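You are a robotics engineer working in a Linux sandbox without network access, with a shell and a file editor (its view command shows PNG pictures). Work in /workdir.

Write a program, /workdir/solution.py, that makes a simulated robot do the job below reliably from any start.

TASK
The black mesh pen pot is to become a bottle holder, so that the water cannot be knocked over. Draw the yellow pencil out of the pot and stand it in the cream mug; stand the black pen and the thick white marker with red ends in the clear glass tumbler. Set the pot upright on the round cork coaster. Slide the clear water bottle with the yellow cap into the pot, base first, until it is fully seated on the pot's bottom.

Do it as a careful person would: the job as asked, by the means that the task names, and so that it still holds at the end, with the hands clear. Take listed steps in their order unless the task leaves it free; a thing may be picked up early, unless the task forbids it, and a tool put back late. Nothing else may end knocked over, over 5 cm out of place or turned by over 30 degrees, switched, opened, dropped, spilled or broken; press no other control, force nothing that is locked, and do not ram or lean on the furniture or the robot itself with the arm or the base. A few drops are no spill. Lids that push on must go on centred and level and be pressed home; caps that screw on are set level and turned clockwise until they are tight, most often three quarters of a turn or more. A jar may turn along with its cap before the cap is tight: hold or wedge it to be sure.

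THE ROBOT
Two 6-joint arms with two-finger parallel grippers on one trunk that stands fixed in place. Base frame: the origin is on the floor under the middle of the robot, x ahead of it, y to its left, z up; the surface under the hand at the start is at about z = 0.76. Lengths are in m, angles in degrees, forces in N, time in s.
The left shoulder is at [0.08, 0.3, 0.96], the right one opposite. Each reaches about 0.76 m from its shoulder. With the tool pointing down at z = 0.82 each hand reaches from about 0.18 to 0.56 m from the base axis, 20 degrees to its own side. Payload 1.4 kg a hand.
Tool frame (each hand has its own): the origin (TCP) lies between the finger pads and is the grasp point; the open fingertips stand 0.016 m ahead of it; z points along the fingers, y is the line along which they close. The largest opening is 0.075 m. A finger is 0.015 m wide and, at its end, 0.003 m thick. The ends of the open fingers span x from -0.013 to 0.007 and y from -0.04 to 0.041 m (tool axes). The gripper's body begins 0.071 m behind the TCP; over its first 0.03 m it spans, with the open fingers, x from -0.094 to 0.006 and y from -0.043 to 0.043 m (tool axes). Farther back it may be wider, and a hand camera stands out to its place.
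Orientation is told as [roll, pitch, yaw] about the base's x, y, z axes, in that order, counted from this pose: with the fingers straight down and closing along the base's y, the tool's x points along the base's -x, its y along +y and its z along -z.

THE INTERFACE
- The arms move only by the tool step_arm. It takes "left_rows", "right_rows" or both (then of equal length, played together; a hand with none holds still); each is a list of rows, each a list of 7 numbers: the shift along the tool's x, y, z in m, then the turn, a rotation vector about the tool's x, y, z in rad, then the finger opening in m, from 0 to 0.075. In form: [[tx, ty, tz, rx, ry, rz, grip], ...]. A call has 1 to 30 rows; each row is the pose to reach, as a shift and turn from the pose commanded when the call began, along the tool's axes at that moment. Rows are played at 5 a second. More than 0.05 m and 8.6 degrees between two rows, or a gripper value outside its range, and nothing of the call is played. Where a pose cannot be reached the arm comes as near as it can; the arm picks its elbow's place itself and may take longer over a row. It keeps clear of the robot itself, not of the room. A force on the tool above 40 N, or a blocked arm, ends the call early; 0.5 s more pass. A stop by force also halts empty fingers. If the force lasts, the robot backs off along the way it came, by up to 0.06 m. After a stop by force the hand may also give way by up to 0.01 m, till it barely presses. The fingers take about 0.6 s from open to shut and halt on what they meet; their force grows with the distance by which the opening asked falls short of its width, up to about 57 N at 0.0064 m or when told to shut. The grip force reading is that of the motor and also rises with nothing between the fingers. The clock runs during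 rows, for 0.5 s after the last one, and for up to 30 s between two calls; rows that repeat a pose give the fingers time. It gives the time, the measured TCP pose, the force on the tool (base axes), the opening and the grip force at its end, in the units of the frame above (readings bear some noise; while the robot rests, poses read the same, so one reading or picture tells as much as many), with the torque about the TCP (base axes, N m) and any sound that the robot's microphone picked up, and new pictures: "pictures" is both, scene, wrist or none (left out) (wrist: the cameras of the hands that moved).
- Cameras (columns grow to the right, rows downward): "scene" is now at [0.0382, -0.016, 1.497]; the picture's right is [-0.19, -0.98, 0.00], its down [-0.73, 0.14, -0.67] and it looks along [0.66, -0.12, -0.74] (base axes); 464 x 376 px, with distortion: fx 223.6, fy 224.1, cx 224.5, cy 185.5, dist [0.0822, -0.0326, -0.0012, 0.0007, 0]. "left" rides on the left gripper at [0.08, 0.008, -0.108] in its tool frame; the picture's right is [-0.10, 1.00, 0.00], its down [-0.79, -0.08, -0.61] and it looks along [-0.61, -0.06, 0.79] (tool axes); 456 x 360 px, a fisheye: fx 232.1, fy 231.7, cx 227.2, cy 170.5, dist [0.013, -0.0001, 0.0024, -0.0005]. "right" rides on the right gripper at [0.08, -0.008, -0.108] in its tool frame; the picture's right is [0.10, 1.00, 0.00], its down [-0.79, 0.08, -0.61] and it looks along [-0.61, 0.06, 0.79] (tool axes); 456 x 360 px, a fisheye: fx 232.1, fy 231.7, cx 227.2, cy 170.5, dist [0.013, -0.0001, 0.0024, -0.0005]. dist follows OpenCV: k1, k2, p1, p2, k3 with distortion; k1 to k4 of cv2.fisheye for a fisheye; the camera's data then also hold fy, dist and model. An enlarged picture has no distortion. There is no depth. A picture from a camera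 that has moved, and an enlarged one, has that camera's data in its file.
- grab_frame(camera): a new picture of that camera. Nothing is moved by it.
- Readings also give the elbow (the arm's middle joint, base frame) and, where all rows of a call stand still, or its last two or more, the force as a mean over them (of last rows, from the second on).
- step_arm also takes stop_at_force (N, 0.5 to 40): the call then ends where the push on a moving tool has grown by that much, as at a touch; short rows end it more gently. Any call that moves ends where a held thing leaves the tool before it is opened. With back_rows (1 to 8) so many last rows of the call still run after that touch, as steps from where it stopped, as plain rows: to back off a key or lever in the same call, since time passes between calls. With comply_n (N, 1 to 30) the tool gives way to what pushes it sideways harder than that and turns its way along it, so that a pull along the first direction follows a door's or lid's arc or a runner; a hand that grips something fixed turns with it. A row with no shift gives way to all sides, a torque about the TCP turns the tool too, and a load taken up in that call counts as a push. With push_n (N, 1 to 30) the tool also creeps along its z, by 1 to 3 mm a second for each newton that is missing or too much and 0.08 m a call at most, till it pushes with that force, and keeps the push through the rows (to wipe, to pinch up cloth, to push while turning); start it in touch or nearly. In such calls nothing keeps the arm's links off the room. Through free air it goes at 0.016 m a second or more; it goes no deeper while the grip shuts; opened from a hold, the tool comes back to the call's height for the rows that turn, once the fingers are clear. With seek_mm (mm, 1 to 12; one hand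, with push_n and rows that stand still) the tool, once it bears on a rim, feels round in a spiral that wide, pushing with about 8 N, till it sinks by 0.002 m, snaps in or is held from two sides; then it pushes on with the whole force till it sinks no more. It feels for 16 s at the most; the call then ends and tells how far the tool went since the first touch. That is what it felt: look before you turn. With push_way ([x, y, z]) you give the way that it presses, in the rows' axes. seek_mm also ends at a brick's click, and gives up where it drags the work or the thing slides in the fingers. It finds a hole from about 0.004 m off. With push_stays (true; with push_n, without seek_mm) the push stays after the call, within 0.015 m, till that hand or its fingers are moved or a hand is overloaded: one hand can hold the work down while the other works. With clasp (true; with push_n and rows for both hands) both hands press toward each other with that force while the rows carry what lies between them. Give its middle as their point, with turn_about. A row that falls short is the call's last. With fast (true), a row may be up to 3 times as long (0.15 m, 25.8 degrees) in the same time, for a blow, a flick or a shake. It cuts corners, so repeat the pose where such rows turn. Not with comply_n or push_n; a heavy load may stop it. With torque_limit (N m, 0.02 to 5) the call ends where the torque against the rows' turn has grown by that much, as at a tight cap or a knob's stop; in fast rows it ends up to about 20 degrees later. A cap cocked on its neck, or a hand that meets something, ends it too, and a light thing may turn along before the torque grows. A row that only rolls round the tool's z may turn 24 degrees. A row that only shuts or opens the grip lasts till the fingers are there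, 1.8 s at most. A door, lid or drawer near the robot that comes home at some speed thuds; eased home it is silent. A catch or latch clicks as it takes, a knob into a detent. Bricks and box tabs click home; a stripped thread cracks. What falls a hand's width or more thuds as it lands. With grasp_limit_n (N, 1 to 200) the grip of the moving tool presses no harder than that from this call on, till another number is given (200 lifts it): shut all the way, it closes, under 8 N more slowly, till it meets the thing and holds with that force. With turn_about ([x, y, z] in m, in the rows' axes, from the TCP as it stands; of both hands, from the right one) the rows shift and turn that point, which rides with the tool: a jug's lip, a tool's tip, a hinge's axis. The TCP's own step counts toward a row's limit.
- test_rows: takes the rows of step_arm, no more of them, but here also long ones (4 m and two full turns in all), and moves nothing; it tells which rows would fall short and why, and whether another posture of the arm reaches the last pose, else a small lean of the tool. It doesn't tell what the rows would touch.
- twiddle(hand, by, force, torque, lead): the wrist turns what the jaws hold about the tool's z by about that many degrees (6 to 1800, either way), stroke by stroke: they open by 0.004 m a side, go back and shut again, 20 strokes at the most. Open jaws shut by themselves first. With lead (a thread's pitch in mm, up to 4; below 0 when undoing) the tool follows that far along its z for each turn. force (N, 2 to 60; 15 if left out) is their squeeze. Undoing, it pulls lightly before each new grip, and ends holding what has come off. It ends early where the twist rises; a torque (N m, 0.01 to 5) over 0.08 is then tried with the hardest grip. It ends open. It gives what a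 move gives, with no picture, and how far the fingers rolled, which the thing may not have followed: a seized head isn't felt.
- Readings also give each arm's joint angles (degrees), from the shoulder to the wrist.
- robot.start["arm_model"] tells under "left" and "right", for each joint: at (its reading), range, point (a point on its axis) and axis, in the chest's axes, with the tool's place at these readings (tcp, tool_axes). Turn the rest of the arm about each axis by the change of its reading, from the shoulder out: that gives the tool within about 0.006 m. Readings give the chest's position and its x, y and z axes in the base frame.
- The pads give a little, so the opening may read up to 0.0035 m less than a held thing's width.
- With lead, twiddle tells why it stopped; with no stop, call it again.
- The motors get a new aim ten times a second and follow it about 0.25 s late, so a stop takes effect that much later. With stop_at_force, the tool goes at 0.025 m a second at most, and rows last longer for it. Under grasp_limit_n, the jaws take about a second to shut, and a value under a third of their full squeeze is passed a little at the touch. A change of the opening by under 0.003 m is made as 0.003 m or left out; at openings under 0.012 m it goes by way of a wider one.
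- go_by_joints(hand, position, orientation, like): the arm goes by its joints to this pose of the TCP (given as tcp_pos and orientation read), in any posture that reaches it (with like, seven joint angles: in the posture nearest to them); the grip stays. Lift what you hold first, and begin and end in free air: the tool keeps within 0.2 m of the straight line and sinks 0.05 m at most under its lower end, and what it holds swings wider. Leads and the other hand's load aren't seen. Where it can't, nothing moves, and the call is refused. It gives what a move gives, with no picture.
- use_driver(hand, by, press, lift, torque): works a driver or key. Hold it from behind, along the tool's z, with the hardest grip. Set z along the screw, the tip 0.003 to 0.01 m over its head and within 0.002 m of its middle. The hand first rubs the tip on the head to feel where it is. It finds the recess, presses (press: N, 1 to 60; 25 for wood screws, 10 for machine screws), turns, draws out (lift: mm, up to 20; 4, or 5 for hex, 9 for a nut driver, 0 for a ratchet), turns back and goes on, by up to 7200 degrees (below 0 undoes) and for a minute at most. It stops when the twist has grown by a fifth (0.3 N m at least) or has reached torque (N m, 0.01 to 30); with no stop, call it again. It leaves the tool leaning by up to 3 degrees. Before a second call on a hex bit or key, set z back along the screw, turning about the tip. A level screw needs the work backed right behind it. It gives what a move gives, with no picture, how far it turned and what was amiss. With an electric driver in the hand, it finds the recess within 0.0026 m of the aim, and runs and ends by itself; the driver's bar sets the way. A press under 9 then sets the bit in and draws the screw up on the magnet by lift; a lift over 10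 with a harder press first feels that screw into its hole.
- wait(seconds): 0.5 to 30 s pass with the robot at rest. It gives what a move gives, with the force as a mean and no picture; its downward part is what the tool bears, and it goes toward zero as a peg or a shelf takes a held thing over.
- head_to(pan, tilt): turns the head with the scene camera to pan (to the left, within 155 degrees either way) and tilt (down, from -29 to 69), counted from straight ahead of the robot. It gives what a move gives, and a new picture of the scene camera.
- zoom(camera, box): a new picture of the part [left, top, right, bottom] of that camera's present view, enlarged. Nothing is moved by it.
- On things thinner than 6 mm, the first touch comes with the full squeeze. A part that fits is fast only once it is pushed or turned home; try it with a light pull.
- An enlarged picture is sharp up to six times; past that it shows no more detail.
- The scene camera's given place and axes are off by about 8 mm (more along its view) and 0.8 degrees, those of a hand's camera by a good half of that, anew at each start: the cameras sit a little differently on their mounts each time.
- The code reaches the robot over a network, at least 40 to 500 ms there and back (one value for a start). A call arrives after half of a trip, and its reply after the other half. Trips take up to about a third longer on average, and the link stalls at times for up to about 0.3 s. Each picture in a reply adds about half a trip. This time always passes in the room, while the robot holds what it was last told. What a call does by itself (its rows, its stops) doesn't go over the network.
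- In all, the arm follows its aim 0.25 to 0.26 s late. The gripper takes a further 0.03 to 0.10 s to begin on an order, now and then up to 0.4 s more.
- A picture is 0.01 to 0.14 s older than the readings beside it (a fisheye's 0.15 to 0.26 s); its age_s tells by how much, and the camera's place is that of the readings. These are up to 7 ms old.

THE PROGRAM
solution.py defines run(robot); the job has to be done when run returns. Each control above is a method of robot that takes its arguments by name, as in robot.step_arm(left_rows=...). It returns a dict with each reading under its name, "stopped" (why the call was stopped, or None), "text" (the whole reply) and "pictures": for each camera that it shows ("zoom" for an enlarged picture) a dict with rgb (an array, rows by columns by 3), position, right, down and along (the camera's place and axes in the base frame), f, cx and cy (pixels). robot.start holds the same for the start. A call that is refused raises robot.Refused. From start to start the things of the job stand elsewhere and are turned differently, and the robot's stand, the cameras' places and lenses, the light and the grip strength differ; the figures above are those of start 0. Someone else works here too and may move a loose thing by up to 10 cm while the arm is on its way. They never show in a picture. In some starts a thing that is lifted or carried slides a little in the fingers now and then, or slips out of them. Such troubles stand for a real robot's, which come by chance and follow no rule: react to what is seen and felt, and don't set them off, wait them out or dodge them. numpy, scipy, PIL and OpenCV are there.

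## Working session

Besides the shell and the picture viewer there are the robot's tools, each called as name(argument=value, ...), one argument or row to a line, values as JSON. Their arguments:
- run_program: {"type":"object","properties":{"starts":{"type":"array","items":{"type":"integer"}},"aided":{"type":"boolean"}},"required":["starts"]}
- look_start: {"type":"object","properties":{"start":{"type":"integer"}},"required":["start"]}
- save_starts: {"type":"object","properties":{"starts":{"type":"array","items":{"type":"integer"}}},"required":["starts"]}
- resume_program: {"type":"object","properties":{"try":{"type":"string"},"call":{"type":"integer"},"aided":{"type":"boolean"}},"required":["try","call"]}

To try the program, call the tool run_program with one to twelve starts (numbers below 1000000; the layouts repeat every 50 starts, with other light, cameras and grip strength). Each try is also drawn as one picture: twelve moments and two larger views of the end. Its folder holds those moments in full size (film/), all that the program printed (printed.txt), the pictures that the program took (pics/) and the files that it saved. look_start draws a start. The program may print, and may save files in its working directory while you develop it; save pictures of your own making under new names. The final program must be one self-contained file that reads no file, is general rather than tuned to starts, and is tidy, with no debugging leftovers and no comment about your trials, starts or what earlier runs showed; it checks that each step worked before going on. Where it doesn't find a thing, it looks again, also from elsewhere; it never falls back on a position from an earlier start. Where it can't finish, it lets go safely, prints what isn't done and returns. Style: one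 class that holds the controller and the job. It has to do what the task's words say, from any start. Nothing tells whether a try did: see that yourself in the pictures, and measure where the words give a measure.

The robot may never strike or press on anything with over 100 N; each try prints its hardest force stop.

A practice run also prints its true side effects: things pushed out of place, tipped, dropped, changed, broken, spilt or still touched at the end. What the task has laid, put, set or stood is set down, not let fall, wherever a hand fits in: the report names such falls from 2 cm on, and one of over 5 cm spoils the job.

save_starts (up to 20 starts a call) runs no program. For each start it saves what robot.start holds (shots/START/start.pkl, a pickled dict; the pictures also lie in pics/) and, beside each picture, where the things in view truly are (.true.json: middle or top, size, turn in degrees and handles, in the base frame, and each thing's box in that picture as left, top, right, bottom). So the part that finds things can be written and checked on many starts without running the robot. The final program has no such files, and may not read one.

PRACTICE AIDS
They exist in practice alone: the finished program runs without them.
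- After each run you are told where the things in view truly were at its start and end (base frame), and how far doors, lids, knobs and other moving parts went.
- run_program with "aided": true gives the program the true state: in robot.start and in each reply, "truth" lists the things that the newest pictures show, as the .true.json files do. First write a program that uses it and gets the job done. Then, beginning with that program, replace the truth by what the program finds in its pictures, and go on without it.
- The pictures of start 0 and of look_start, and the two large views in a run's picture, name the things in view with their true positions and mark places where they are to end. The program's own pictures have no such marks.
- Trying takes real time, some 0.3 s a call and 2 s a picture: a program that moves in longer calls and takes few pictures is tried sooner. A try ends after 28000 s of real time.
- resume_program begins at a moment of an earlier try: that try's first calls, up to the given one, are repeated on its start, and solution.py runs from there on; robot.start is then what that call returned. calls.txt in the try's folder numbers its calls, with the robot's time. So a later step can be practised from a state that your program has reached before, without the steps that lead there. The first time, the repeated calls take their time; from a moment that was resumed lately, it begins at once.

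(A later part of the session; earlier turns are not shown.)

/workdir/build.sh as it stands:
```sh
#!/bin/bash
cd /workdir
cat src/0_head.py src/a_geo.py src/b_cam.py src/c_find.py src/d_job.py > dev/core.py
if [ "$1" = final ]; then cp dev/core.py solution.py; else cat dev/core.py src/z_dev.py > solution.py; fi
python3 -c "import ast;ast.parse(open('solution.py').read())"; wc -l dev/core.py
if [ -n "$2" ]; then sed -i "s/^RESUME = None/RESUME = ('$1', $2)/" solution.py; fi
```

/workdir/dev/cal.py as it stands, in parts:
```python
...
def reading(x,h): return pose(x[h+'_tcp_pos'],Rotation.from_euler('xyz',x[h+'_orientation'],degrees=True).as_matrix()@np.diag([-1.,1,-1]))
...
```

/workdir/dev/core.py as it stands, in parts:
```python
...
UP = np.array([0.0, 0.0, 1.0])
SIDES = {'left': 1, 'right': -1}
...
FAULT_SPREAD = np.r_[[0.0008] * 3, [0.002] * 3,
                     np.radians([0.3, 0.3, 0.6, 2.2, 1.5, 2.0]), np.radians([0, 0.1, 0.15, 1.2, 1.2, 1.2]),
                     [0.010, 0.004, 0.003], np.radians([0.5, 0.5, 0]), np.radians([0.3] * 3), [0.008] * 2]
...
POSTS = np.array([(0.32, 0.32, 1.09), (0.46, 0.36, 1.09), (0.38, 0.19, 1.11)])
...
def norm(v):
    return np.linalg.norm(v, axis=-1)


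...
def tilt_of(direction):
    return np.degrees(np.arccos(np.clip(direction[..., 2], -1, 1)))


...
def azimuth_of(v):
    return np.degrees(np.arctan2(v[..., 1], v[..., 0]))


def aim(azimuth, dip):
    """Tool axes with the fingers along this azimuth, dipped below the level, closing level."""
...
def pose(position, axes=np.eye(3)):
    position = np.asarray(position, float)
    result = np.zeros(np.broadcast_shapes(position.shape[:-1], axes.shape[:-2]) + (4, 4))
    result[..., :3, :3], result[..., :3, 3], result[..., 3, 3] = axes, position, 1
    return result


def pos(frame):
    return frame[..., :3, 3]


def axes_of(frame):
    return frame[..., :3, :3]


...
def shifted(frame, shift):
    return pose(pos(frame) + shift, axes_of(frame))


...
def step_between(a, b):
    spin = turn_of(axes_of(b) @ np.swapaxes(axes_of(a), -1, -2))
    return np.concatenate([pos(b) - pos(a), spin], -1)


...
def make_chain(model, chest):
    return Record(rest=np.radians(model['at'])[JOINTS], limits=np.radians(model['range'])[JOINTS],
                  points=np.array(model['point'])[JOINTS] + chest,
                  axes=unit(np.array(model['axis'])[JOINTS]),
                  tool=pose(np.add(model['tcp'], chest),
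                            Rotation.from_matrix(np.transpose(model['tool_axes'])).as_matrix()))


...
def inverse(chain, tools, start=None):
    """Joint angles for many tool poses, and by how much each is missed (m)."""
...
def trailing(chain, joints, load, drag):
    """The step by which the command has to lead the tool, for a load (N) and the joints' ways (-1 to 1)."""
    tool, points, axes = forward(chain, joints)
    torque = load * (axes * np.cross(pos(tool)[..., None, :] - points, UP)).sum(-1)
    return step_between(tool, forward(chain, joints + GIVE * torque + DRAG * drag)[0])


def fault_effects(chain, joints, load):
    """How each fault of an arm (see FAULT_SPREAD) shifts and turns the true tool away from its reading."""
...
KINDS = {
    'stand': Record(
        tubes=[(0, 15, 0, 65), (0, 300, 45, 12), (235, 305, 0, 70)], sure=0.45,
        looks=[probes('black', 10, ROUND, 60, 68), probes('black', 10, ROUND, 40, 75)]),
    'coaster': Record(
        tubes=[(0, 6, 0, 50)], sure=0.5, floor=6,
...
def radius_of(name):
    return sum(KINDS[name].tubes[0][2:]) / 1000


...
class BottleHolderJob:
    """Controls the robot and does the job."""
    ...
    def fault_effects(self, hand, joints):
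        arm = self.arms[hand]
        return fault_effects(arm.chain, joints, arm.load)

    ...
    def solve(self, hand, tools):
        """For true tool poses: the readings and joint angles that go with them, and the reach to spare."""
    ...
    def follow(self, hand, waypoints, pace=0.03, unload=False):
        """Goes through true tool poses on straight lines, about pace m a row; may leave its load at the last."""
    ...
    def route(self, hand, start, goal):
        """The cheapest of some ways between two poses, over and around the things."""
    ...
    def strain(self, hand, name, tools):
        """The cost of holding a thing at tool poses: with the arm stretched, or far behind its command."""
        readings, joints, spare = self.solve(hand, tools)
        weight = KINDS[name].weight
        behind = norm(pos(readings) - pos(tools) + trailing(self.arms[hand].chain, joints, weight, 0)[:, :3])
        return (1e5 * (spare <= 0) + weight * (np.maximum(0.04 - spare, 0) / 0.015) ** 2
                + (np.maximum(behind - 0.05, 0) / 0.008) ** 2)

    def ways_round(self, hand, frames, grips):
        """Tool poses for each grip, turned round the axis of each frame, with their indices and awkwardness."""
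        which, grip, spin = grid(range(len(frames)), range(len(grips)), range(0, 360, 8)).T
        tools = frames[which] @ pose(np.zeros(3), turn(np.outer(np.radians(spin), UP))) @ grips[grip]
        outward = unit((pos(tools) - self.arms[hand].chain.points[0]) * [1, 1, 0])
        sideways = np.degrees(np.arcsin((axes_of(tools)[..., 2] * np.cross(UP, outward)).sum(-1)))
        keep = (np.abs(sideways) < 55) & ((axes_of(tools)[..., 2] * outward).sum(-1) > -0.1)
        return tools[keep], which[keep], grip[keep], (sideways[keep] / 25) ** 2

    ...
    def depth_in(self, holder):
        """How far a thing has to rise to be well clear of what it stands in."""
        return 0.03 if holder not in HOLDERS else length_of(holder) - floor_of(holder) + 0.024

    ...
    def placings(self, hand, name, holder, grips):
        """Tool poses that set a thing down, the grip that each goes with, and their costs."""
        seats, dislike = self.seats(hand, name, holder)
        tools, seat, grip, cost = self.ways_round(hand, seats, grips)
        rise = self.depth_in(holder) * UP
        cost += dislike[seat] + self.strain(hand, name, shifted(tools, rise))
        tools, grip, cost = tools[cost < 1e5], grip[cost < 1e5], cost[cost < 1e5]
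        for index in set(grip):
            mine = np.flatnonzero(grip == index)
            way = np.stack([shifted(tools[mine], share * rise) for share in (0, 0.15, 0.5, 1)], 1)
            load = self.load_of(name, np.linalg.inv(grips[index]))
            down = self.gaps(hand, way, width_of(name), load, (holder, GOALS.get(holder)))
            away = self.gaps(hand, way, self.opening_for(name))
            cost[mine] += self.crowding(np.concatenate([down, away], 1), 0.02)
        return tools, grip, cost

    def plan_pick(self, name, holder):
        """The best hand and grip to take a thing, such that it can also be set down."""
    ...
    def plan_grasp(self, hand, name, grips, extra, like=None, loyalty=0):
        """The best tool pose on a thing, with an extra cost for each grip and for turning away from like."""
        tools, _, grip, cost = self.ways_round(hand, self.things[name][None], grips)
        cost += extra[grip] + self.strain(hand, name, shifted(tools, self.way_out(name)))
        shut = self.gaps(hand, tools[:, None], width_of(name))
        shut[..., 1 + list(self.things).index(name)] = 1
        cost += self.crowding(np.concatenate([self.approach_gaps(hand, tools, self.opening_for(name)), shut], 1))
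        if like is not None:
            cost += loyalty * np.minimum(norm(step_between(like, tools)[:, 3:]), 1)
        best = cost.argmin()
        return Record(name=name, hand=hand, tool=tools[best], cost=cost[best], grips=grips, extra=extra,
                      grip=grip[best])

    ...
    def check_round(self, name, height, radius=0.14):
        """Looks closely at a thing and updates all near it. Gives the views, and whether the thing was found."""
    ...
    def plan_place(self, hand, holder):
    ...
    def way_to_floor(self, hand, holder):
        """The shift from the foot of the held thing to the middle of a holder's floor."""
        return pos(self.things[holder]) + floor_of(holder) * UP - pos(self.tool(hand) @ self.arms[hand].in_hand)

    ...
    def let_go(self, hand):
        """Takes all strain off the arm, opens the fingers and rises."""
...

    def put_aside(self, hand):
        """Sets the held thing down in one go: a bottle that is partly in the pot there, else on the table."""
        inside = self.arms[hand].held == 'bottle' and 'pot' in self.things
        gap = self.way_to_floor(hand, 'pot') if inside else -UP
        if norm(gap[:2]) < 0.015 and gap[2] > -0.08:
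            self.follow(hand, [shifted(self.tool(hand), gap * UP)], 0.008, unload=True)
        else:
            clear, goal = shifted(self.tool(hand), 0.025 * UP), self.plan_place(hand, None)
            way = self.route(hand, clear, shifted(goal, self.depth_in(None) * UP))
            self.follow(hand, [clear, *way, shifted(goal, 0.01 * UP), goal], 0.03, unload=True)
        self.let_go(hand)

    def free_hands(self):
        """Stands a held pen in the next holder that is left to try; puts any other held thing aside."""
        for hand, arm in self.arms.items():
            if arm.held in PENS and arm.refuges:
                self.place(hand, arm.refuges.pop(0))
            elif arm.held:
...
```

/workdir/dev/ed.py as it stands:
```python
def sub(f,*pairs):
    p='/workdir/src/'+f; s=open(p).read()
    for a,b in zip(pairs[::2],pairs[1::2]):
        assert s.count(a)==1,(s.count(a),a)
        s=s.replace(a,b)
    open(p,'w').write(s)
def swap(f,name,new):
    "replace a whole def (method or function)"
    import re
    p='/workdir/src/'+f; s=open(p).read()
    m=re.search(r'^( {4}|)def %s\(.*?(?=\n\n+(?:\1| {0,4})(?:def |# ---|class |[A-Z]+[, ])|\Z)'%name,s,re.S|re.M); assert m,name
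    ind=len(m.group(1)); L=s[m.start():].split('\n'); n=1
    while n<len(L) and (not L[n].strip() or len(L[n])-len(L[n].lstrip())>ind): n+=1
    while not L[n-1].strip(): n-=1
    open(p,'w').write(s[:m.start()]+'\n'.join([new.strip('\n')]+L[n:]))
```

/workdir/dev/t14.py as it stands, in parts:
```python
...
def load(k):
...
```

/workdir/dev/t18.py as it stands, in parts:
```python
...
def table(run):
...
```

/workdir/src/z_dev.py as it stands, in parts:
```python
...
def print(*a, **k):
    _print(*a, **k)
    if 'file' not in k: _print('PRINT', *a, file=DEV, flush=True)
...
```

```bash
cd /workdir && cat > dev/t46.py <<'E'
import sys, pickle, glob
sys.path.insert(0,'dev')
from core import *
np.set_printoptions(precision=1, suppress=True, linewidth=240)
L=pickle.load(open('runs/%s/log.pkl'%sys.argv[1],'rb'))
for m in L['moves']:
    if int(sys.argv[2])<=m[6]<=int(sys.argv[3]):
        h=m[0]; k,kw,rep=L['calls'][m[6]-1]; e=step_between(m[2],m[1]); t=step_between(m[7],m[1]); ch=make_chain(L['start']['arm_model'][h], L['start']['chest position'])
        q=inverse(ch,np.array([m[1],m[2]]),np.array([m[3],m[3]]))[0]
        b=m[8]['bottle']; p=m[8]['pot']
        print(m[6],h[0],len(kw[h+'_rows']),'cmdz %.0f'%(pos(m[1])[2]*1000),'tool',(pos(m[7])*1000).round(),'dev',(e[:3]*1000).round(),'%.0f/%.1f true %.0f/%.1f'%(norm(e[:3])*1000,np.degrees(norm(e[3:])),norm(t[:3])*1000,np.degrees(norm(t[3:]))),'dq',np.degrees(q[0]-q[1]),'F',rep[h+'_wrist_force'],'b',np.array(b['centre'])*1000,b['tilt'],'p',p['tilt'],'STOP' if rep['stopped'] else '')
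E
python3 dev/t46.py 028_start27 25 60; python3 dev/t46.py 028_start27 146 171
```

```text
25 l 11 cmdz 1072 tool [ 427. -232.  987.] dev [ 4. -5. 66.] 67/9.4 true 86/12.9 dq [-0.1 -3.1 -1.6 -4.7 -0.1 -0.2] F [2.0, -1.3, -8.6] b [ 433. -235.  893.] 0 p 0 
26 l 3 cmdz 1069 tool [ 427. -229.  991.] dev [ 2. -4. 59.] 59/8.3 true 78/11.9 dq [ 0.1 -3.1 -0.9 -4.3  0.  -0.1] F [4.6, -6.6, -4.2] b [ 432. -232.  898.] 1 p 0 
27 r 7 cmdz 1106 tool [ 322. -320. 1085.] dev [1. 2. 1.] 2/0.7 true 25/9.5 dq [ 0.4 -0.7  0.6 -1.2  0.3  1.4] F [0.8, -1.1, 3.4] b [ 431. -231.  898.] 0 p 0 
28 l 26 cmdz 1163 tool [ 576. -118. 1099.] dev [ 4. -3. 47.] 47/7.8 true 65/11.2 dq [-0.  -0.9 -2.2 -4.8  0.2  0. ] F [-2.2, 1.1, -3.5] b [ 579. -120. 1008.] 1 p 0 
29 l 3 cmdz 1160 tool [ 574. -119. 1094.] dev [ 3. -4. 48.] 48/7.6 true 66/11.0 dq [ 0.1 -0.5 -3.4 -3.7 -0.   0.1] F [3.5, -1.5, -1.8] b [ 578. -120. 1003.] 0 p 0 
34 l 5 cmdz 1161 tool [ 579. -118. 1085.] dev [ 3.  1. 58.] 58/9.4 true 76/12.7 dq [-0.4 -3.   0.2 -6.6 -0.8 -0.2] F [5.9, -4.0, -2.0] b [ 581. -120.  993.] 0 p 0 
35 l 3 cmdz 1161 tool [ 581. -115. 1080.] dev [ 1.  1. 63.] 63/9.6 true 81/12.9 dq [-0.2 -3.1 -0.6 -6.  -0.4 -0.2] F [7.0, -5.9, -0.8] b [ 583. -119.  987.] 0 p 0 
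36 l 3 cmdz 1163 tool [ 580. -116. 1080.] dev [ 0.  1. 65.] 65/9.7 true 83/12.9 dq [-0.1 -3.2 -0.8 -5.6 -0.2 -0.4] F [7.9, -6.7, -0.9] b [ 583. -119.  987.] 0 p 0 
37 l 3 cmdz 1168 tool [ 580. -116. 1080.] dev [-1.  2. 70.] 70/10.0 true 88/13.2 dq [-0.1 -3.3 -1.5 -5.1 -0.2 -0.5] F [8.8, -7.5, -2.6] b [ 583. -119.  987.] 0 p 0 
38 l 3 cmdz 1170 tool [ 580. -115. 1081.] dev [-1.  2. 71.] 71/10.1 true 89/13.2 dq [-0.1 -3.4 -1.5 -5.1 -0.1 -0.6] F [0.0, 0.9, -6.6] b [ 583. -119.  989.] 1 p 0 
39 l 7 cmdz 1152 tool [ 579. -115. 1067.] dev [ 1. -1. 67.] 67/10.1 true 85/13.3 dq [ 0.  -3.2 -0.8 -6.  -0.  -0.5] F [8.1, -6.2, -1.3] b [ 582. -118.  974.] 0 p 0 
40 l 4 cmdz 1145 tool [ 580. -115. 1060.] dev [ 0. -1. 67.] 67/9.8 true 85/13.1 dq [ 0.1 -3.2 -0.9 -5.7  0.  -0.3] F [7.6, -6.4, -1.1] b [ 584. -118.  968.] 1 p 0 
41 l 5 cmdz 1134 tool [ 579. -117. 1058.] dev [ 2. -0. 58.] 58/8.5 true 76/11.8 dq [-0.  -2.6 -1.2 -4.7  0.1 -0. ] F [1.3, -0.8, -2.8] b [ 585. -120.  966.] 2 p 0 
42 l 6 cmdz 1117 tool [ 580. -115. 1057.] dev [ 3. -1. 41.] 41/6.3 true 59/9.8 dq [-0.1 -1.6 -1.  -3.7  0.2 -0. ] F [0.5, -1.2, -2.3] b [ 586. -120.  966.] 2 p 0 
43 l 7 cmdz 1110 tool [ 580. -116. 1057.] dev [ 2. -1. 35.] 35/5.4 true 54/8.8 dq [ 0.  -1.5 -0.7 -3.2  0.3 -0. ] F [3.5, -2.8, -0.4] b [ 586. -121.  966.] 2 p 1 
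44 l 7 cmdz 1102 tool [ 581. -116. 1056.] dev [ 1. -1. 28.] 28/4.2 true 46/7.8 dq [ 0.  -1.3 -0.6 -2.3  0.2  0.1] F [0.1, -0.3, -2.6] b [ 587. -121.  966.] 2 p 2 
45 l 11 cmdz 1161 tool [ 577. -114. 1097.] dev [ 3. -3. 46.] 46/7.2 true 64/10.6 dq [-0.  -0.7 -2.8 -3.7 -0.1 -0. ] F [-7.5, 5.2, -7.4] b [ 583. -118. 1006.] 2 p 0 
46 l 3 cmdz 1159 tool [ 574. -120. 1094.] dev [ 2. -5. 47.] 47/7.8 true 65/11.2 dq [ 0.3 -1.1 -1.8 -4.9  0.7  0.1] F [-6.4, 5.7, -7.4] b [ 580. -122. 1003.] 1 p 0 
47 l 3 cmdz 1154 tool [ 574. -121. 1092.] dev [ 3. -5. 44.] 45/7.3 true 63/10.7 dq [ 0.2 -0.8 -2.3 -4.2  0.4  0. ] F [1.1, 0.0, -2.1] b [ 579. -122. 1001.] 1 p 0 
48 l 3 cmdz 1150 tool [ 574. -120. 1084.] dev [ 3. -5. 48.] 48/7.8 true 66/11.2 dq [ 0.2 -1.1 -2.2 -4.5  0.2  0.1] F [-6.2, 6.4, -7.4] b [ 578. -121.  993.] 0 p 0 
53 l 4 cmdz 1149 tool [ 584. -114. 1086.] dev [ 4. -3. 45.] 45/7.6 true 63/10.9 dq [-0.1 -1.2 -1.5 -5.  -0.4 -0.5] F [-8.8, 5.4, -7.8] b [ 586. -117.  995.] 0 p 0 
54 l 3 cmdz 1153 tool [ 585. -116. 1076.] dev [ 2. -1. 59.] 59/9.0 true 77/12.2 dq [-0.1 -2.4 -1.4 -5.1 -0.3 -0.3] F [4.8, -3.3, -1.6] b [ 586. -117.  984.] 1 p 0 
55 l 3 cmdz 1156 tool [ 585. -116. 1075.] dev [ 1. -0. 63.] 63/9.4 true 81/12.6 dq [-0.1 -2.7 -1.3 -5.3 -0.4 -0.3] F [-1.8, 1.3, -5.8] b [ 586. -118.  983.] 1 p 0 
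56 l 3 cmdz 1163 tool [ 586. -116. 1078.] dev [-0.  0. 67.] 67/9.7 true 85/13.0 dq [-0.  -3.1 -1.3 -5.3 -0.1 -0.2] F [0.9, -1.0, -5.2] b [ 587. -119.  985.] 0 p 0 
57 l 3 cmdz 1164 tool [ 585. -116. 1078.] dev [-1.  1. 67.] 67/9.6 true 85/12.9 dq [ 0.  -3.3 -1.2 -5.2  0.  -0.2] F [3.9, -3.1, -4.6] b [ 588. -117.  986.] 0 p 0 
58 l 7 cmdz 1145 tool [ 577. -110. 1034.] dev [ 7. -6. 94.] 94/15.2 true 112/18.3 dq [ 0.  -3.9 -1.4 -9.8  0.  -0.1] F [0.1, 0.0, -1.8] b [ 573. -105.  944.] 6 p 0 STOP
59 l 26 cmdz 971 tool [ 429. -232.  962.] dev [-1.  1. -3.] 3/0.3 true 11/4.5 dq [ 0.1 -0.1  0.7 -0.5  0.2 -0.2] F [-4.2, 6.3, -0.1] b [ 435. -234.  867.] 0 p 0 
60 l 1 cmdz 974 tool [ 431. -232.  962.] dev [-2.  1.  0.] 2/0.0 true 13/4.8 dq [ 0.1 -0.4  0.6 -0.2  0.1  0.1] F [-3.0, 5.8, 1.2] b [ 435. -234.  867.] 0 p 0 
146 r 3 cmdz 1061 tool [ 434. -234.  994.] dev [ 7.  5. 33.] 34/6.0 true 68/15.2 dq [ 0.2 -1.6 -2.  -2.7 -1.6  0.8] F [2.1, 1.1, -6.1] b [ 438. -232.  900.] 1 p 0 
147 r 3 cmdz 1059 tool [ 429. -234.  992.] dev [ 9.  5. 33.] 34/6.2 true 67/15.3 dq [ 0.2 -1.3 -2.1 -2.9 -1.5  0.6] F [0.8, 1.0, -5.8] b [ 432. -230.  899.] 2 p 0 
148 l 3 cmdz 1095 tool [ 319.  320. 1086.] dev [-0.  0.  5.] 5/1.6 true 11/2.3 dq [-1.1 -0.  -0.4  0.3 -2.  -0.7] F [0.9, 1.2, 2.9] b [ 432. -230.  900.] 2 p 0 
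149 r 24 cmdz 1153 tool [ 578. -117. 1090.] dev [ 3.  8. 28.] 30/5.3 true 65/14.9 dq [ 0.5 -0.9 -1.5 -3.1 -0.7  0.5] F [1.0, -0.8, -2.8] b [ 579. -119.  997.] 1 p 0 
150 r 3 cmdz 1149 tool [ 575. -116. 1085.] dev [ 2.  6. 30.] 30/5.3 true 66/14.9 dq [ 0.3 -1.  -1.9 -2.5 -1.   0.3] F [4.1, -0.6, -1.4] b [ 573. -118.  992.] 2 p 0 
155 r 4 cmdz 1152 tool [ 578. -111. 1084.] dev [ 3.  7. 32.] 33/5.8 true 69/15.5 dq [ 0.4 -1.  -1.8 -3.2 -0.9  0.4] F [1.5, -0.6, -2.6] b [ 581. -115.  991.] 1 p 0 
156 r 5 cmdz 1146 tool [ 578. -111. 1066.] dev [ 0.  6. 45.] 45/7.5 true 81/17.2 dq [ 0.2 -2.5 -1.3 -3.8 -1.2  0.4] F [7.8, 0.2, -0.9] b [ 581. -115.  972.] 1 p 0 
157 r 4 cmdz 1147 tool [ 581. -112. 1065.] dev [-2.  5. 45.] 46/7.4 true 82/17.0 dq [ 0.2 -2.8 -1.1 -3.6 -1.4  0.5] F [8.0, 1.7, -1.0] b [ 584. -114.  972.] 1 p 0 
158 r 3 cmdz 1146 tool [ 578. -112. 1065.] dev [-1.  6. 45.] 46/7.3 true 82/17.0 dq [ 0.2 -2.5 -1.5 -3.5 -1.5  0.5] F [8.0, 1.4, -0.9] b [ 582. -114.  971.] 1 p 0 
159 r 5 cmdz 1136 tool [ 577. -112. 1061.] dev [ 1.  6. 39.] 39/6.8 true 76/16.4 dq [ 0.2 -1.9 -1.3 -3.5 -1.6  0.2] F [7.3, 0.9, 0.2] b [ 583. -113.  967.] 1 p 0 
160 r 7 cmdz 1116 tool [ 580. -110. 1056.] dev [ 2.  5. 22.] 23/4.2 true 60/13.8 dq [ 0.1 -0.9 -0.9 -2.4 -1.1  0.3] F [4.4, 0.6, 1.1] b [ 588. -111.  965.] 2 p 6 
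161 r 7 cmdz 1107 tool [ 579. -109. 1054.] dev [ 1.  2. 16.] 16/2.2 true 53/12.1 dq [ 0.1 -0.5 -1.3 -0.6 -0.3  0.2] F [1.9, 0.2, -1.0] b [ 589. -108.  963.] 4 p 9 
162 r 7 cmdz 1098 tool [ 578. -110. 1053.] dev [2. 1. 9.] 9/1.4 true 46/11.5 dq [ 0.1 -0.3 -0.6 -0.5  0.3  0.2] F [4.2, -0.5, 1.7] b [ 587. -107.  963.] 4 p 10 
163 r 7 cmdz 1092 tool [ 571. -115. 1030.] dev [ 7.  5. 26.] 28/5.0 true 63/14.9 dq [ 0.2 -0.7 -1.5 -3.  -0.5  0.3] F [-2.2, -0.1, -3.6] b [ 578. -111.  939.] 4 p 0 
164 r 5 cmdz 1097 tool [ 575. -114. 1027.] dev [ 9.  7. 34.] 36/6.6 true 71/16.2 dq [ 0.1 -0.6 -2.  -4.1 -1.4  0.6] F [-4.2, -1.3, -4.5] b [ 582. -109.  937.] 4 p 0 
165 r 4 cmdz 1097 tool [ 580. -113. 1027.] dev [ 7.  7. 34.] 35/6.8 true 72/16.4 dq [ 0.1 -1.  -1.3 -4.6 -1.7  0.6] F [-2.9, -0.5, -3.8] b [ 587. -107.  936.] 5 p 0 
166 r 3 cmdz 1099 tool [ 573. -117.  998.] dev [ 8. 11. 67.] 68/12.0 true 103/21.3 dq [ 0.1 -3.  -2.6 -6.1 -3.6  0.3] F [-0.7, -0.5, -4.0] b [ 575. -114.  908.] 4 p 0 STOP
167 r 23 cmdz 982 tool [ 437. -202. 1041.] dev [  2. -32. -89.] 95/17.4 true 67/15.9 dq [-0.4  5.   5.   4.7 13.  -4.7] F [-9.4, 0.1, 20.8] b [ 451. -189.  963.] 9 p 0 
168 r 24 cmdz 1071 tool [ 434. -198. 1053.] dev [  4.  -4. -11.] 12/2.9 true 19/9.1 dq [ 0.2  0.4  1.3 -1.   2.6  0.8] F [-3.6, -0.2, 3.9] b [ 451. -189.  964.] 9 p 0 
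169 r 3 cmdz 1071 tool [ 434. -200. 1044.] dev [ 3. -2. -3.] 4/1.2 true 27/10.1 dq [ 0.1 -0.   0.8 -1.7  1.3  0.6] F [0.1, -0.5, 1.6] b [ 434. -209.  957.] 19 p 0 
170 r 11 cmdz 1121 tool [ 437. -202. 1084.] dev [-1.  1.  9.] 9/2.3 true 38/11.6 dq [ 0.1 -1.4  0.5 -1.9  0.3  0.5] F [-1.6, 2.8, -2.7] b [ 367. -271.  791.] 90 p 0 
171 l 5 cmdz 1093 tool [ 321.  320. 1083.] dev [-0. -0.  6.] 6/1.3 true 12/2.5 dq [-0.7 -0.1 -0.9  0.6 -1.4 -0.4] F [-2.3, -0.3, -2.8] b [ 367. -271.  791.] 90 p 0 
```

```bash
cd /workdir && cat > dev/t47.py <<'E'
import sys, pickle, glob
sys.path.insert(0,'dev')
from core import *
np.set_printoptions(precision=1, suppress=True, linewidth=240)
for run in sys.argv[1:]:
    L=pickle.load(open(run+'/log.pkl','rb')); out={}
    for m in L['moves']:
        h=m[0]
        if m[4]!='bottle': continue
        ch=make_chain(L['start']['arm_model'][h], L['start']['chest position']); k,kw,rep=L['calls'][m[6]-1]
        fl=L['belief'][6+len(FAULT_SPREAD)*list(SIDES).index(h)+np.arange(len(FAULT_SPREAD))]
        E=fault_effects(ch,m[3],4.5); gain=norm(E[12:18,3:])*np.sign((E[12:18,3:]*E[6:12,3:]).sum(1))
        off=np.degrees(fl[6:12]+fl[12:18]*gain)
        q=inverse(ch,np.array([m[1],m[2]]),np.array([m[3],m[3]]))[0]; d=np.degrees(q[0]-q[1])
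        o=out.setdefault(h,dict(ok=[],stop=[],off=off,fl=fl,last=None,skip=False))
        if rep['stopped']:
            if not o['skip']: o['stop'].append(o['last'])
            o['skip']=True
        elif not o['skip']: o['ok'].append((d[3],d[3]-off[3])); o['last']=np.round([d[3],d[3]-off[3]],1)
    for h,o in out.items(): print(run[5:],h,'off',o['off'],'j4 off %.1f give %.1f'%(np.degrees(o['fl'][9]),np.degrees(o['fl'][15])),'min ok',np.min(o['ok'],0) if o['ok'] else '', 'before stop',o['stop'])
E
python3 dev/t47.py runs/020_start1[0-9] runs/021_start* runs/022_start2[0-9] runs/022_start19 runs/02[378]_start27 2>&1 | cut -c1-260
```

```text
020_start10 right off [ 0.1  0.9 -0.3  2.2  0.   1.1] j4 off 2.1 give 0.1 min ok [-4.5 -6.7] before stop []
020_start11 right off [ 0.1  0.6 -0.2  0.8  0.1  1.8] j4 off 0.4 give 0.3 min ok [-4.6 -5.4] before stop []
020_start12 right off [-0.   0.8  0.2  2.4  0.7 -2.9] j4 off 1.9 give 0.3 min ok [-5.7 -8.2] before stop []
020_start14 right off [ 0.2  0.3 -0.1 -0.5  1.8 -0.5] j4 off -0.9 give 0.3 min ok [-4.4 -3.9] before stop []
020_start15 right off [ 0.   1.  -0.2  4.4 -0.7  1.5] j4 off 4.6 give -0.1 min ok [-4.2 -8.7] before stop []
020_start16 right off [ 0.6  0.6 -0.9 -0.6  2.1  5. ] j4 off -1.3 give 0.4 min ok [-5.5 -4.9] before stop []
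020_start17 right off [-0.3  0.5 -0.   1.9 -0.6  4.7] j4 off 1.2 give 0.4 min ok [-5.3 -7.1] before stop []
020_start18 right off [ 0.1  0.8  0.2  1.6 -0.2 -0.8] j4 off 1.3 give 0.1 min ok [-6.2 -7.8] before stop [array([-5.7, -7.3])]
021_start13 right off [-0.   0.5 -0.  -1.5 -1.4  0.4] j4 off -2.3 give 0.4 min ok [-6.  -4.5] before stop []
021_start18 right off [ 0.   0.7  0.3  1.9 -0.2 -0.8] j4 off 1.1 give 0.3 min ok [-6.6 -8.5] before stop []
022_start20 right off [ 0.6  0.2 -0.3  1.2  1.7  2.9] j4 off 1.0 give 0.1 min ok [-4.7 -5.8] before stop []
022_start22 right off [ 0.1  0.4 -0.3 -0.4 -1.6  0.4] j4 off -1.0 give 0.3 min ok [-5.1 -4.7] before stop []
022_start23 right off [0.3 0.4 0.6 1.7 1.5 2. ] j4 off 1.3 give 0.2 min ok [-6.2 -7.9] before stop []
022_start24 right off [ 0.4  1.2  0.8 -1.9  0.9  3.1] j4 off -2.3 give 0.2 min ok [-5.8 -3.9] before stop []
022_start25 right off [-0.2  0.5 -0.1  0.2 -1.4 -2.1] j4 off -0.5 give 0.4 min ok [-5.6 -5.7] before stop []
022_start26 right off [ 0.2  0.7  0.3  1.8  1.4 -0.9] j4 off 1.5 give 0.2 min ok [-5.4 -7.2] before stop []
022_start27 right off [ 0.1 -0.6  0.8 10.  -2.8 -1.4] j4 off 9.8 give 0.1 min ok [ -3.3 -13.3] before stop [array([ -3.1, -13.2])]
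022_start29 right off [ 0.2  0.8 -0.2  1.3 -1.8 -1.2] j4 off 1.1 give 0.2 min ok [-5.3 -6.6] before stop []
022_start19 right off [-0.5  0.6  0.2  2.3 -0.6  0. ] j4 off 1.8 give 0.3 min ok [-4.5 -6.8] before stop []
023_start27 right off [-0.1 -1.3  1.6  9.6 -2.7 -1.6] j4 off 9.3 give 0.1 min ok  before stop [None]
023_start27 left off [ 0.   1.1  0.5  1.7  0.3 -2.3] j4 off 1.4 give 0.1 min ok [-6.5 -8.2] before stop []
027_start27 right off [-0.  -0.8  0.8  9.8 -2.2 -1.3] j4 off 9.6 give 0.1 min ok [ -3.8 -13.6] before stop []
028_start27 left off [-0.1  1.3  0.6  2.   0.4 -2.4] j4 off 1.4 give 0.3 min ok [-6.6 -8.6] before stop [array([-5.2, -7.2])]
028_start27 right off [-0.1 -1.   1.1  9.8 -2.  -1.3] j4 off 9.5 give 0.2 min ok [ -4.6 -14.5] before stop [array([ -4.6, -14.5])]
```

```bash
cd /workdir && cat > /tmp/e2.py <<'E'
import sys; sys.path.insert(0,'dev')
from ed import *
sub('d_job.py', "keep = (np.abs(sideways) < 55) &", "keep = (np.abs(sideways) < widest) &",
 "def ways_round(self, hand, frames, grips):", "def ways_round(self, hand, name, frames, grips):",
 "        keep = (np.abs(sideways) < widest)", "        widest = 80 if name == 'bottle' else 55     # a wrist that is bent sideways sags less\n        keep = (np.abs(sideways) < widest)",
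 "self.ways_round(hand, seats, grips)", "self.ways_round(hand, name, seats, grips)",
 "self.ways_round(hand, self.things[name][None], grips)", "self.ways_round(hand, name, self.things[name][None], grips)",
 "(np.maximum(behind - 0.05, 0) / 0.008) ** 2", "(np.maximum(behind - 0.044, 0) / 0.005) ** 2")
swap('d_job.py', 'put_aside', '''    def put_aside(self, hand):
        """Sets the held thing down in one go: a bottle that is partly in the pot there, else on the table."""
        arm, tool = self.arms[hand], self.tool(hand)
        over = 'pot' in self.things and norm((pos(tool) - pos(self.things['pot']))[:2]) < radius_of('pot')
        if arm.held == 'bottle' and over and self.way_to_floor(hand, 'pot')[2] > -0.078:
            goal = shifted(tool, self.way_to_floor(hand, 'pot') * UP)
            self.follow(hand, [goal], 0.008, unload=True)
        else:
            clear, goal = shifted(tool, 0.03 * UP), self.plan_place(hand, None)
            way = self.route(hand, clear, shifted(goal, self.depth_in(None) * UP))
            self.follow(hand, [clear, *way, shifted(goal, 0.01 * UP), goal], 0.03, unload=True)
        if (pos(self.tool(hand)) - pos(goal))[2] > 0.02:
            arm.load = KINDS[arm.held].weight
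            self.check_round('pot', 0.05, 0.2)
            raise RuntimeError(f'the {arm.held} does not come down')
        self.let_go(hand)
''')
E
python3 /tmp/e2.py && ./build.sh && cat > dev/t48.py <<'E'
# replay bottle planning at the last STOCK before the bottle pick
import sys, pickle, glob, time
sys.path.insert(0,'dev')
from core import *
np.set_printoptions(precision=0, suppress=True, linewidth=240)
for run in sys.argv[1:]:
    L=pickle.load(open(run+'/log.pkl','rb'))
    M=[m for m in L['moves'] if m[4]=='bottle']
    if not M: continue
    job=BottleHolderJob(Record(start=L['start'])); job.belief=L['belief']
    job.things=dict([e for e in L['log'] if e.call<M[0][6]][-1].things)
    for h,a in job.arms.items():
        a.reading=pose(POSTS[0]*[1,SIDES[h],1],aim(0,45)); a.joints=inverse(a.chain,a.reading[None])[0][0]
    t=time.time(); p=job.plan_pick('bottle','pot'); t=time.time()-t
    a=job.arms[p.hand]
    def d(T):
        r,j,s=job.solve(p.hand,T[None]); b=norm(pos(r)-pos(T)+trailing(a.chain,j,4.5,0)[:,:3])[0]
        return '%s az %.0f dip %.0f j5 %.0f behind %.0f spare %.0f'%(pos(T)*1000,azimuth_of(axes_of(T)[:,2]),tilt_of(axes_of(T)[:,2])-90,np.degrees(j[0,4])-90,b*1000,s[0]*1000)
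    a.origin=job.things.pop('bottle')
    T,_,c=job.placings(p.hand,'bottle','pot',p.grips[p.grip][None])
    print(run[5:],p.hand,'cost %.0f %.1fs'%(p.cost,t),d(p.tool),'|',d(shifted(T[c.argmin()],0.119*UP)))
E
python3 dev/t48.py runs/020_start1[0-9] runs/022_start2[0-9] runs/022_start19 2>&1 | cut -c1-260
```

```text
1489 dev/core.py
020_start10 right cost 5 0.4s [ 623. -215.  962.] az -16 dip 30 j5 27 behind 47 spare 101 | [ 454. -130. 1090.] az 24 dip 30 j5 0 behind 45 spare 149
020_start11 right cost 4 0.4s [ 621. -164.  960.] az -8 dip 20 j5 27 behind 46 spare 133 | [ 494. -135. 1088.] az 24 dip 20 j5 -4 behind 44 spare 171
020_start12 right cost 7 0.3s [ 595. -255.  960.] az 32 dip 20 j5 -34 behind 47 spare 161 | [ 635. -116. 1088.] az 48 dip 20 j5 -37 behind 50 spare 40
020_start14 right cost 3 0.4s [ 418. -269.  960.] az 8 dip 20 j5 -6 behind 38 spare 327 | [ 566.  -88. 1088.] az 24 dip 20 j5 -4 behind 45 spare 102
020_start15 right cost 5 0.4s [ 439. -353.  962.] az -24 dip 30 j5 22 behind 46 spare 273 | [ 449.  -56. 1090.] az 0 dip 30 j5 37 behind 44 spare 105
020_start16 right cost 3 0.3s [ 474. -340.  960.] az -8 dip 20 j5 2 behind 33 spare 286 | [ 630. -128. 1088.] az 16 dip 20 j5 -1 behind 44 spare 64
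020_start17 right cost 6 0.3s [472. -17. 960.] az 16 dip 20 j5 25 behind 47 spare 206 | [ 624.  -84. 1088.] az -8 dip 20 j5 36 behind 48 spare 41
020_start18 right cost 28 0.2s [ 511. -133.  959.] az 0 dip 0 j5 32 behind 45 spare 274 | [ 709.  -39. 1087.] az 48 dip 0 j5 -33 behind 64 spare 26
022_start20 right cost 4 0.3s [440. -88. 962.] az 32 dip 30 j5 -5 behind 39 spare 234 | [ 621. -184. 1090.] az 8 dip 30 j5 2 behind 45 spare 48
022_start22 right cost 3 0.4s [ 469. -144.  960.] az 24 dip 20 j5 -3 behind 39 spare 266 | [ 556.   -2. 1088.] az 24 dip 20 j5 10 behind 46 spare 78
022_start23 right cost 6 0.3s [ 494. -144.  960.] az 0 dip 20 j5 25 behind 44 spare 238 | [ 621.  -96. 1088.] az -8 dip 20 j5 32 behind 49 spare 47
022_start24 right cost 3 0.3s [ 476. -240.  960.] az 8 dip 20 j5 0 behind 35 spare 277 | [ 636.  -79. 1088.] az 24 dip 20 j5 -5 behind 44 spare 45
022_start25 right cost 4 0.4s [ 453. -198.  960.] az 16 dip 20 j5 -1 behind 44 spare 288 | [ 590.  -72. 1088.] az 40 dip 20 j5 -20 behind 47 spare 68
022_start26 right cost 5 0.3s [ 410. -161.  960.] az 40 dip 20 j5 -27 behind 43 spare 308 | [ 607. -115. 1088.] az -16 dip 20 j5 40 behind 45 spare 49
022_start27 right cost 14 0.4s [ 424. -228.  959.] az 56 dip 10 j5 -63 behind 45 spare 312 | [ 574. -119. 1087.] az 80 dip 10 j5 -70 behind 49 spare 57
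022_start29 right cost 3 0.4s [ 506. -233.  960.] az 8 dip 20 j5 3 behind 43 spare 262 | [ 474. -107. 1088.] az 24 dip 20 j5 3 behind 45 spare 175
022_start19 right cost 5 0.4s [444. -53. 962.] az 8 dip 30 j5 29 behind 46 spare 195 | [ 479. -170. 1090.] az 8 dip 30 j5 12 behind 46 spare 140
```

```bash
cd /workdir && python3 - <<'E'
import sys; sys.path.insert(0,'dev')
from ed import *
sub('d_job.py', """            self.check_round('pot', 0.05, 0.2)
""", """            if 'pot' in self.things:
                self.check_round('pot', 0.05, 0.2)
""")
E
./build.sh
```

```text
1490 dev/core.py
```

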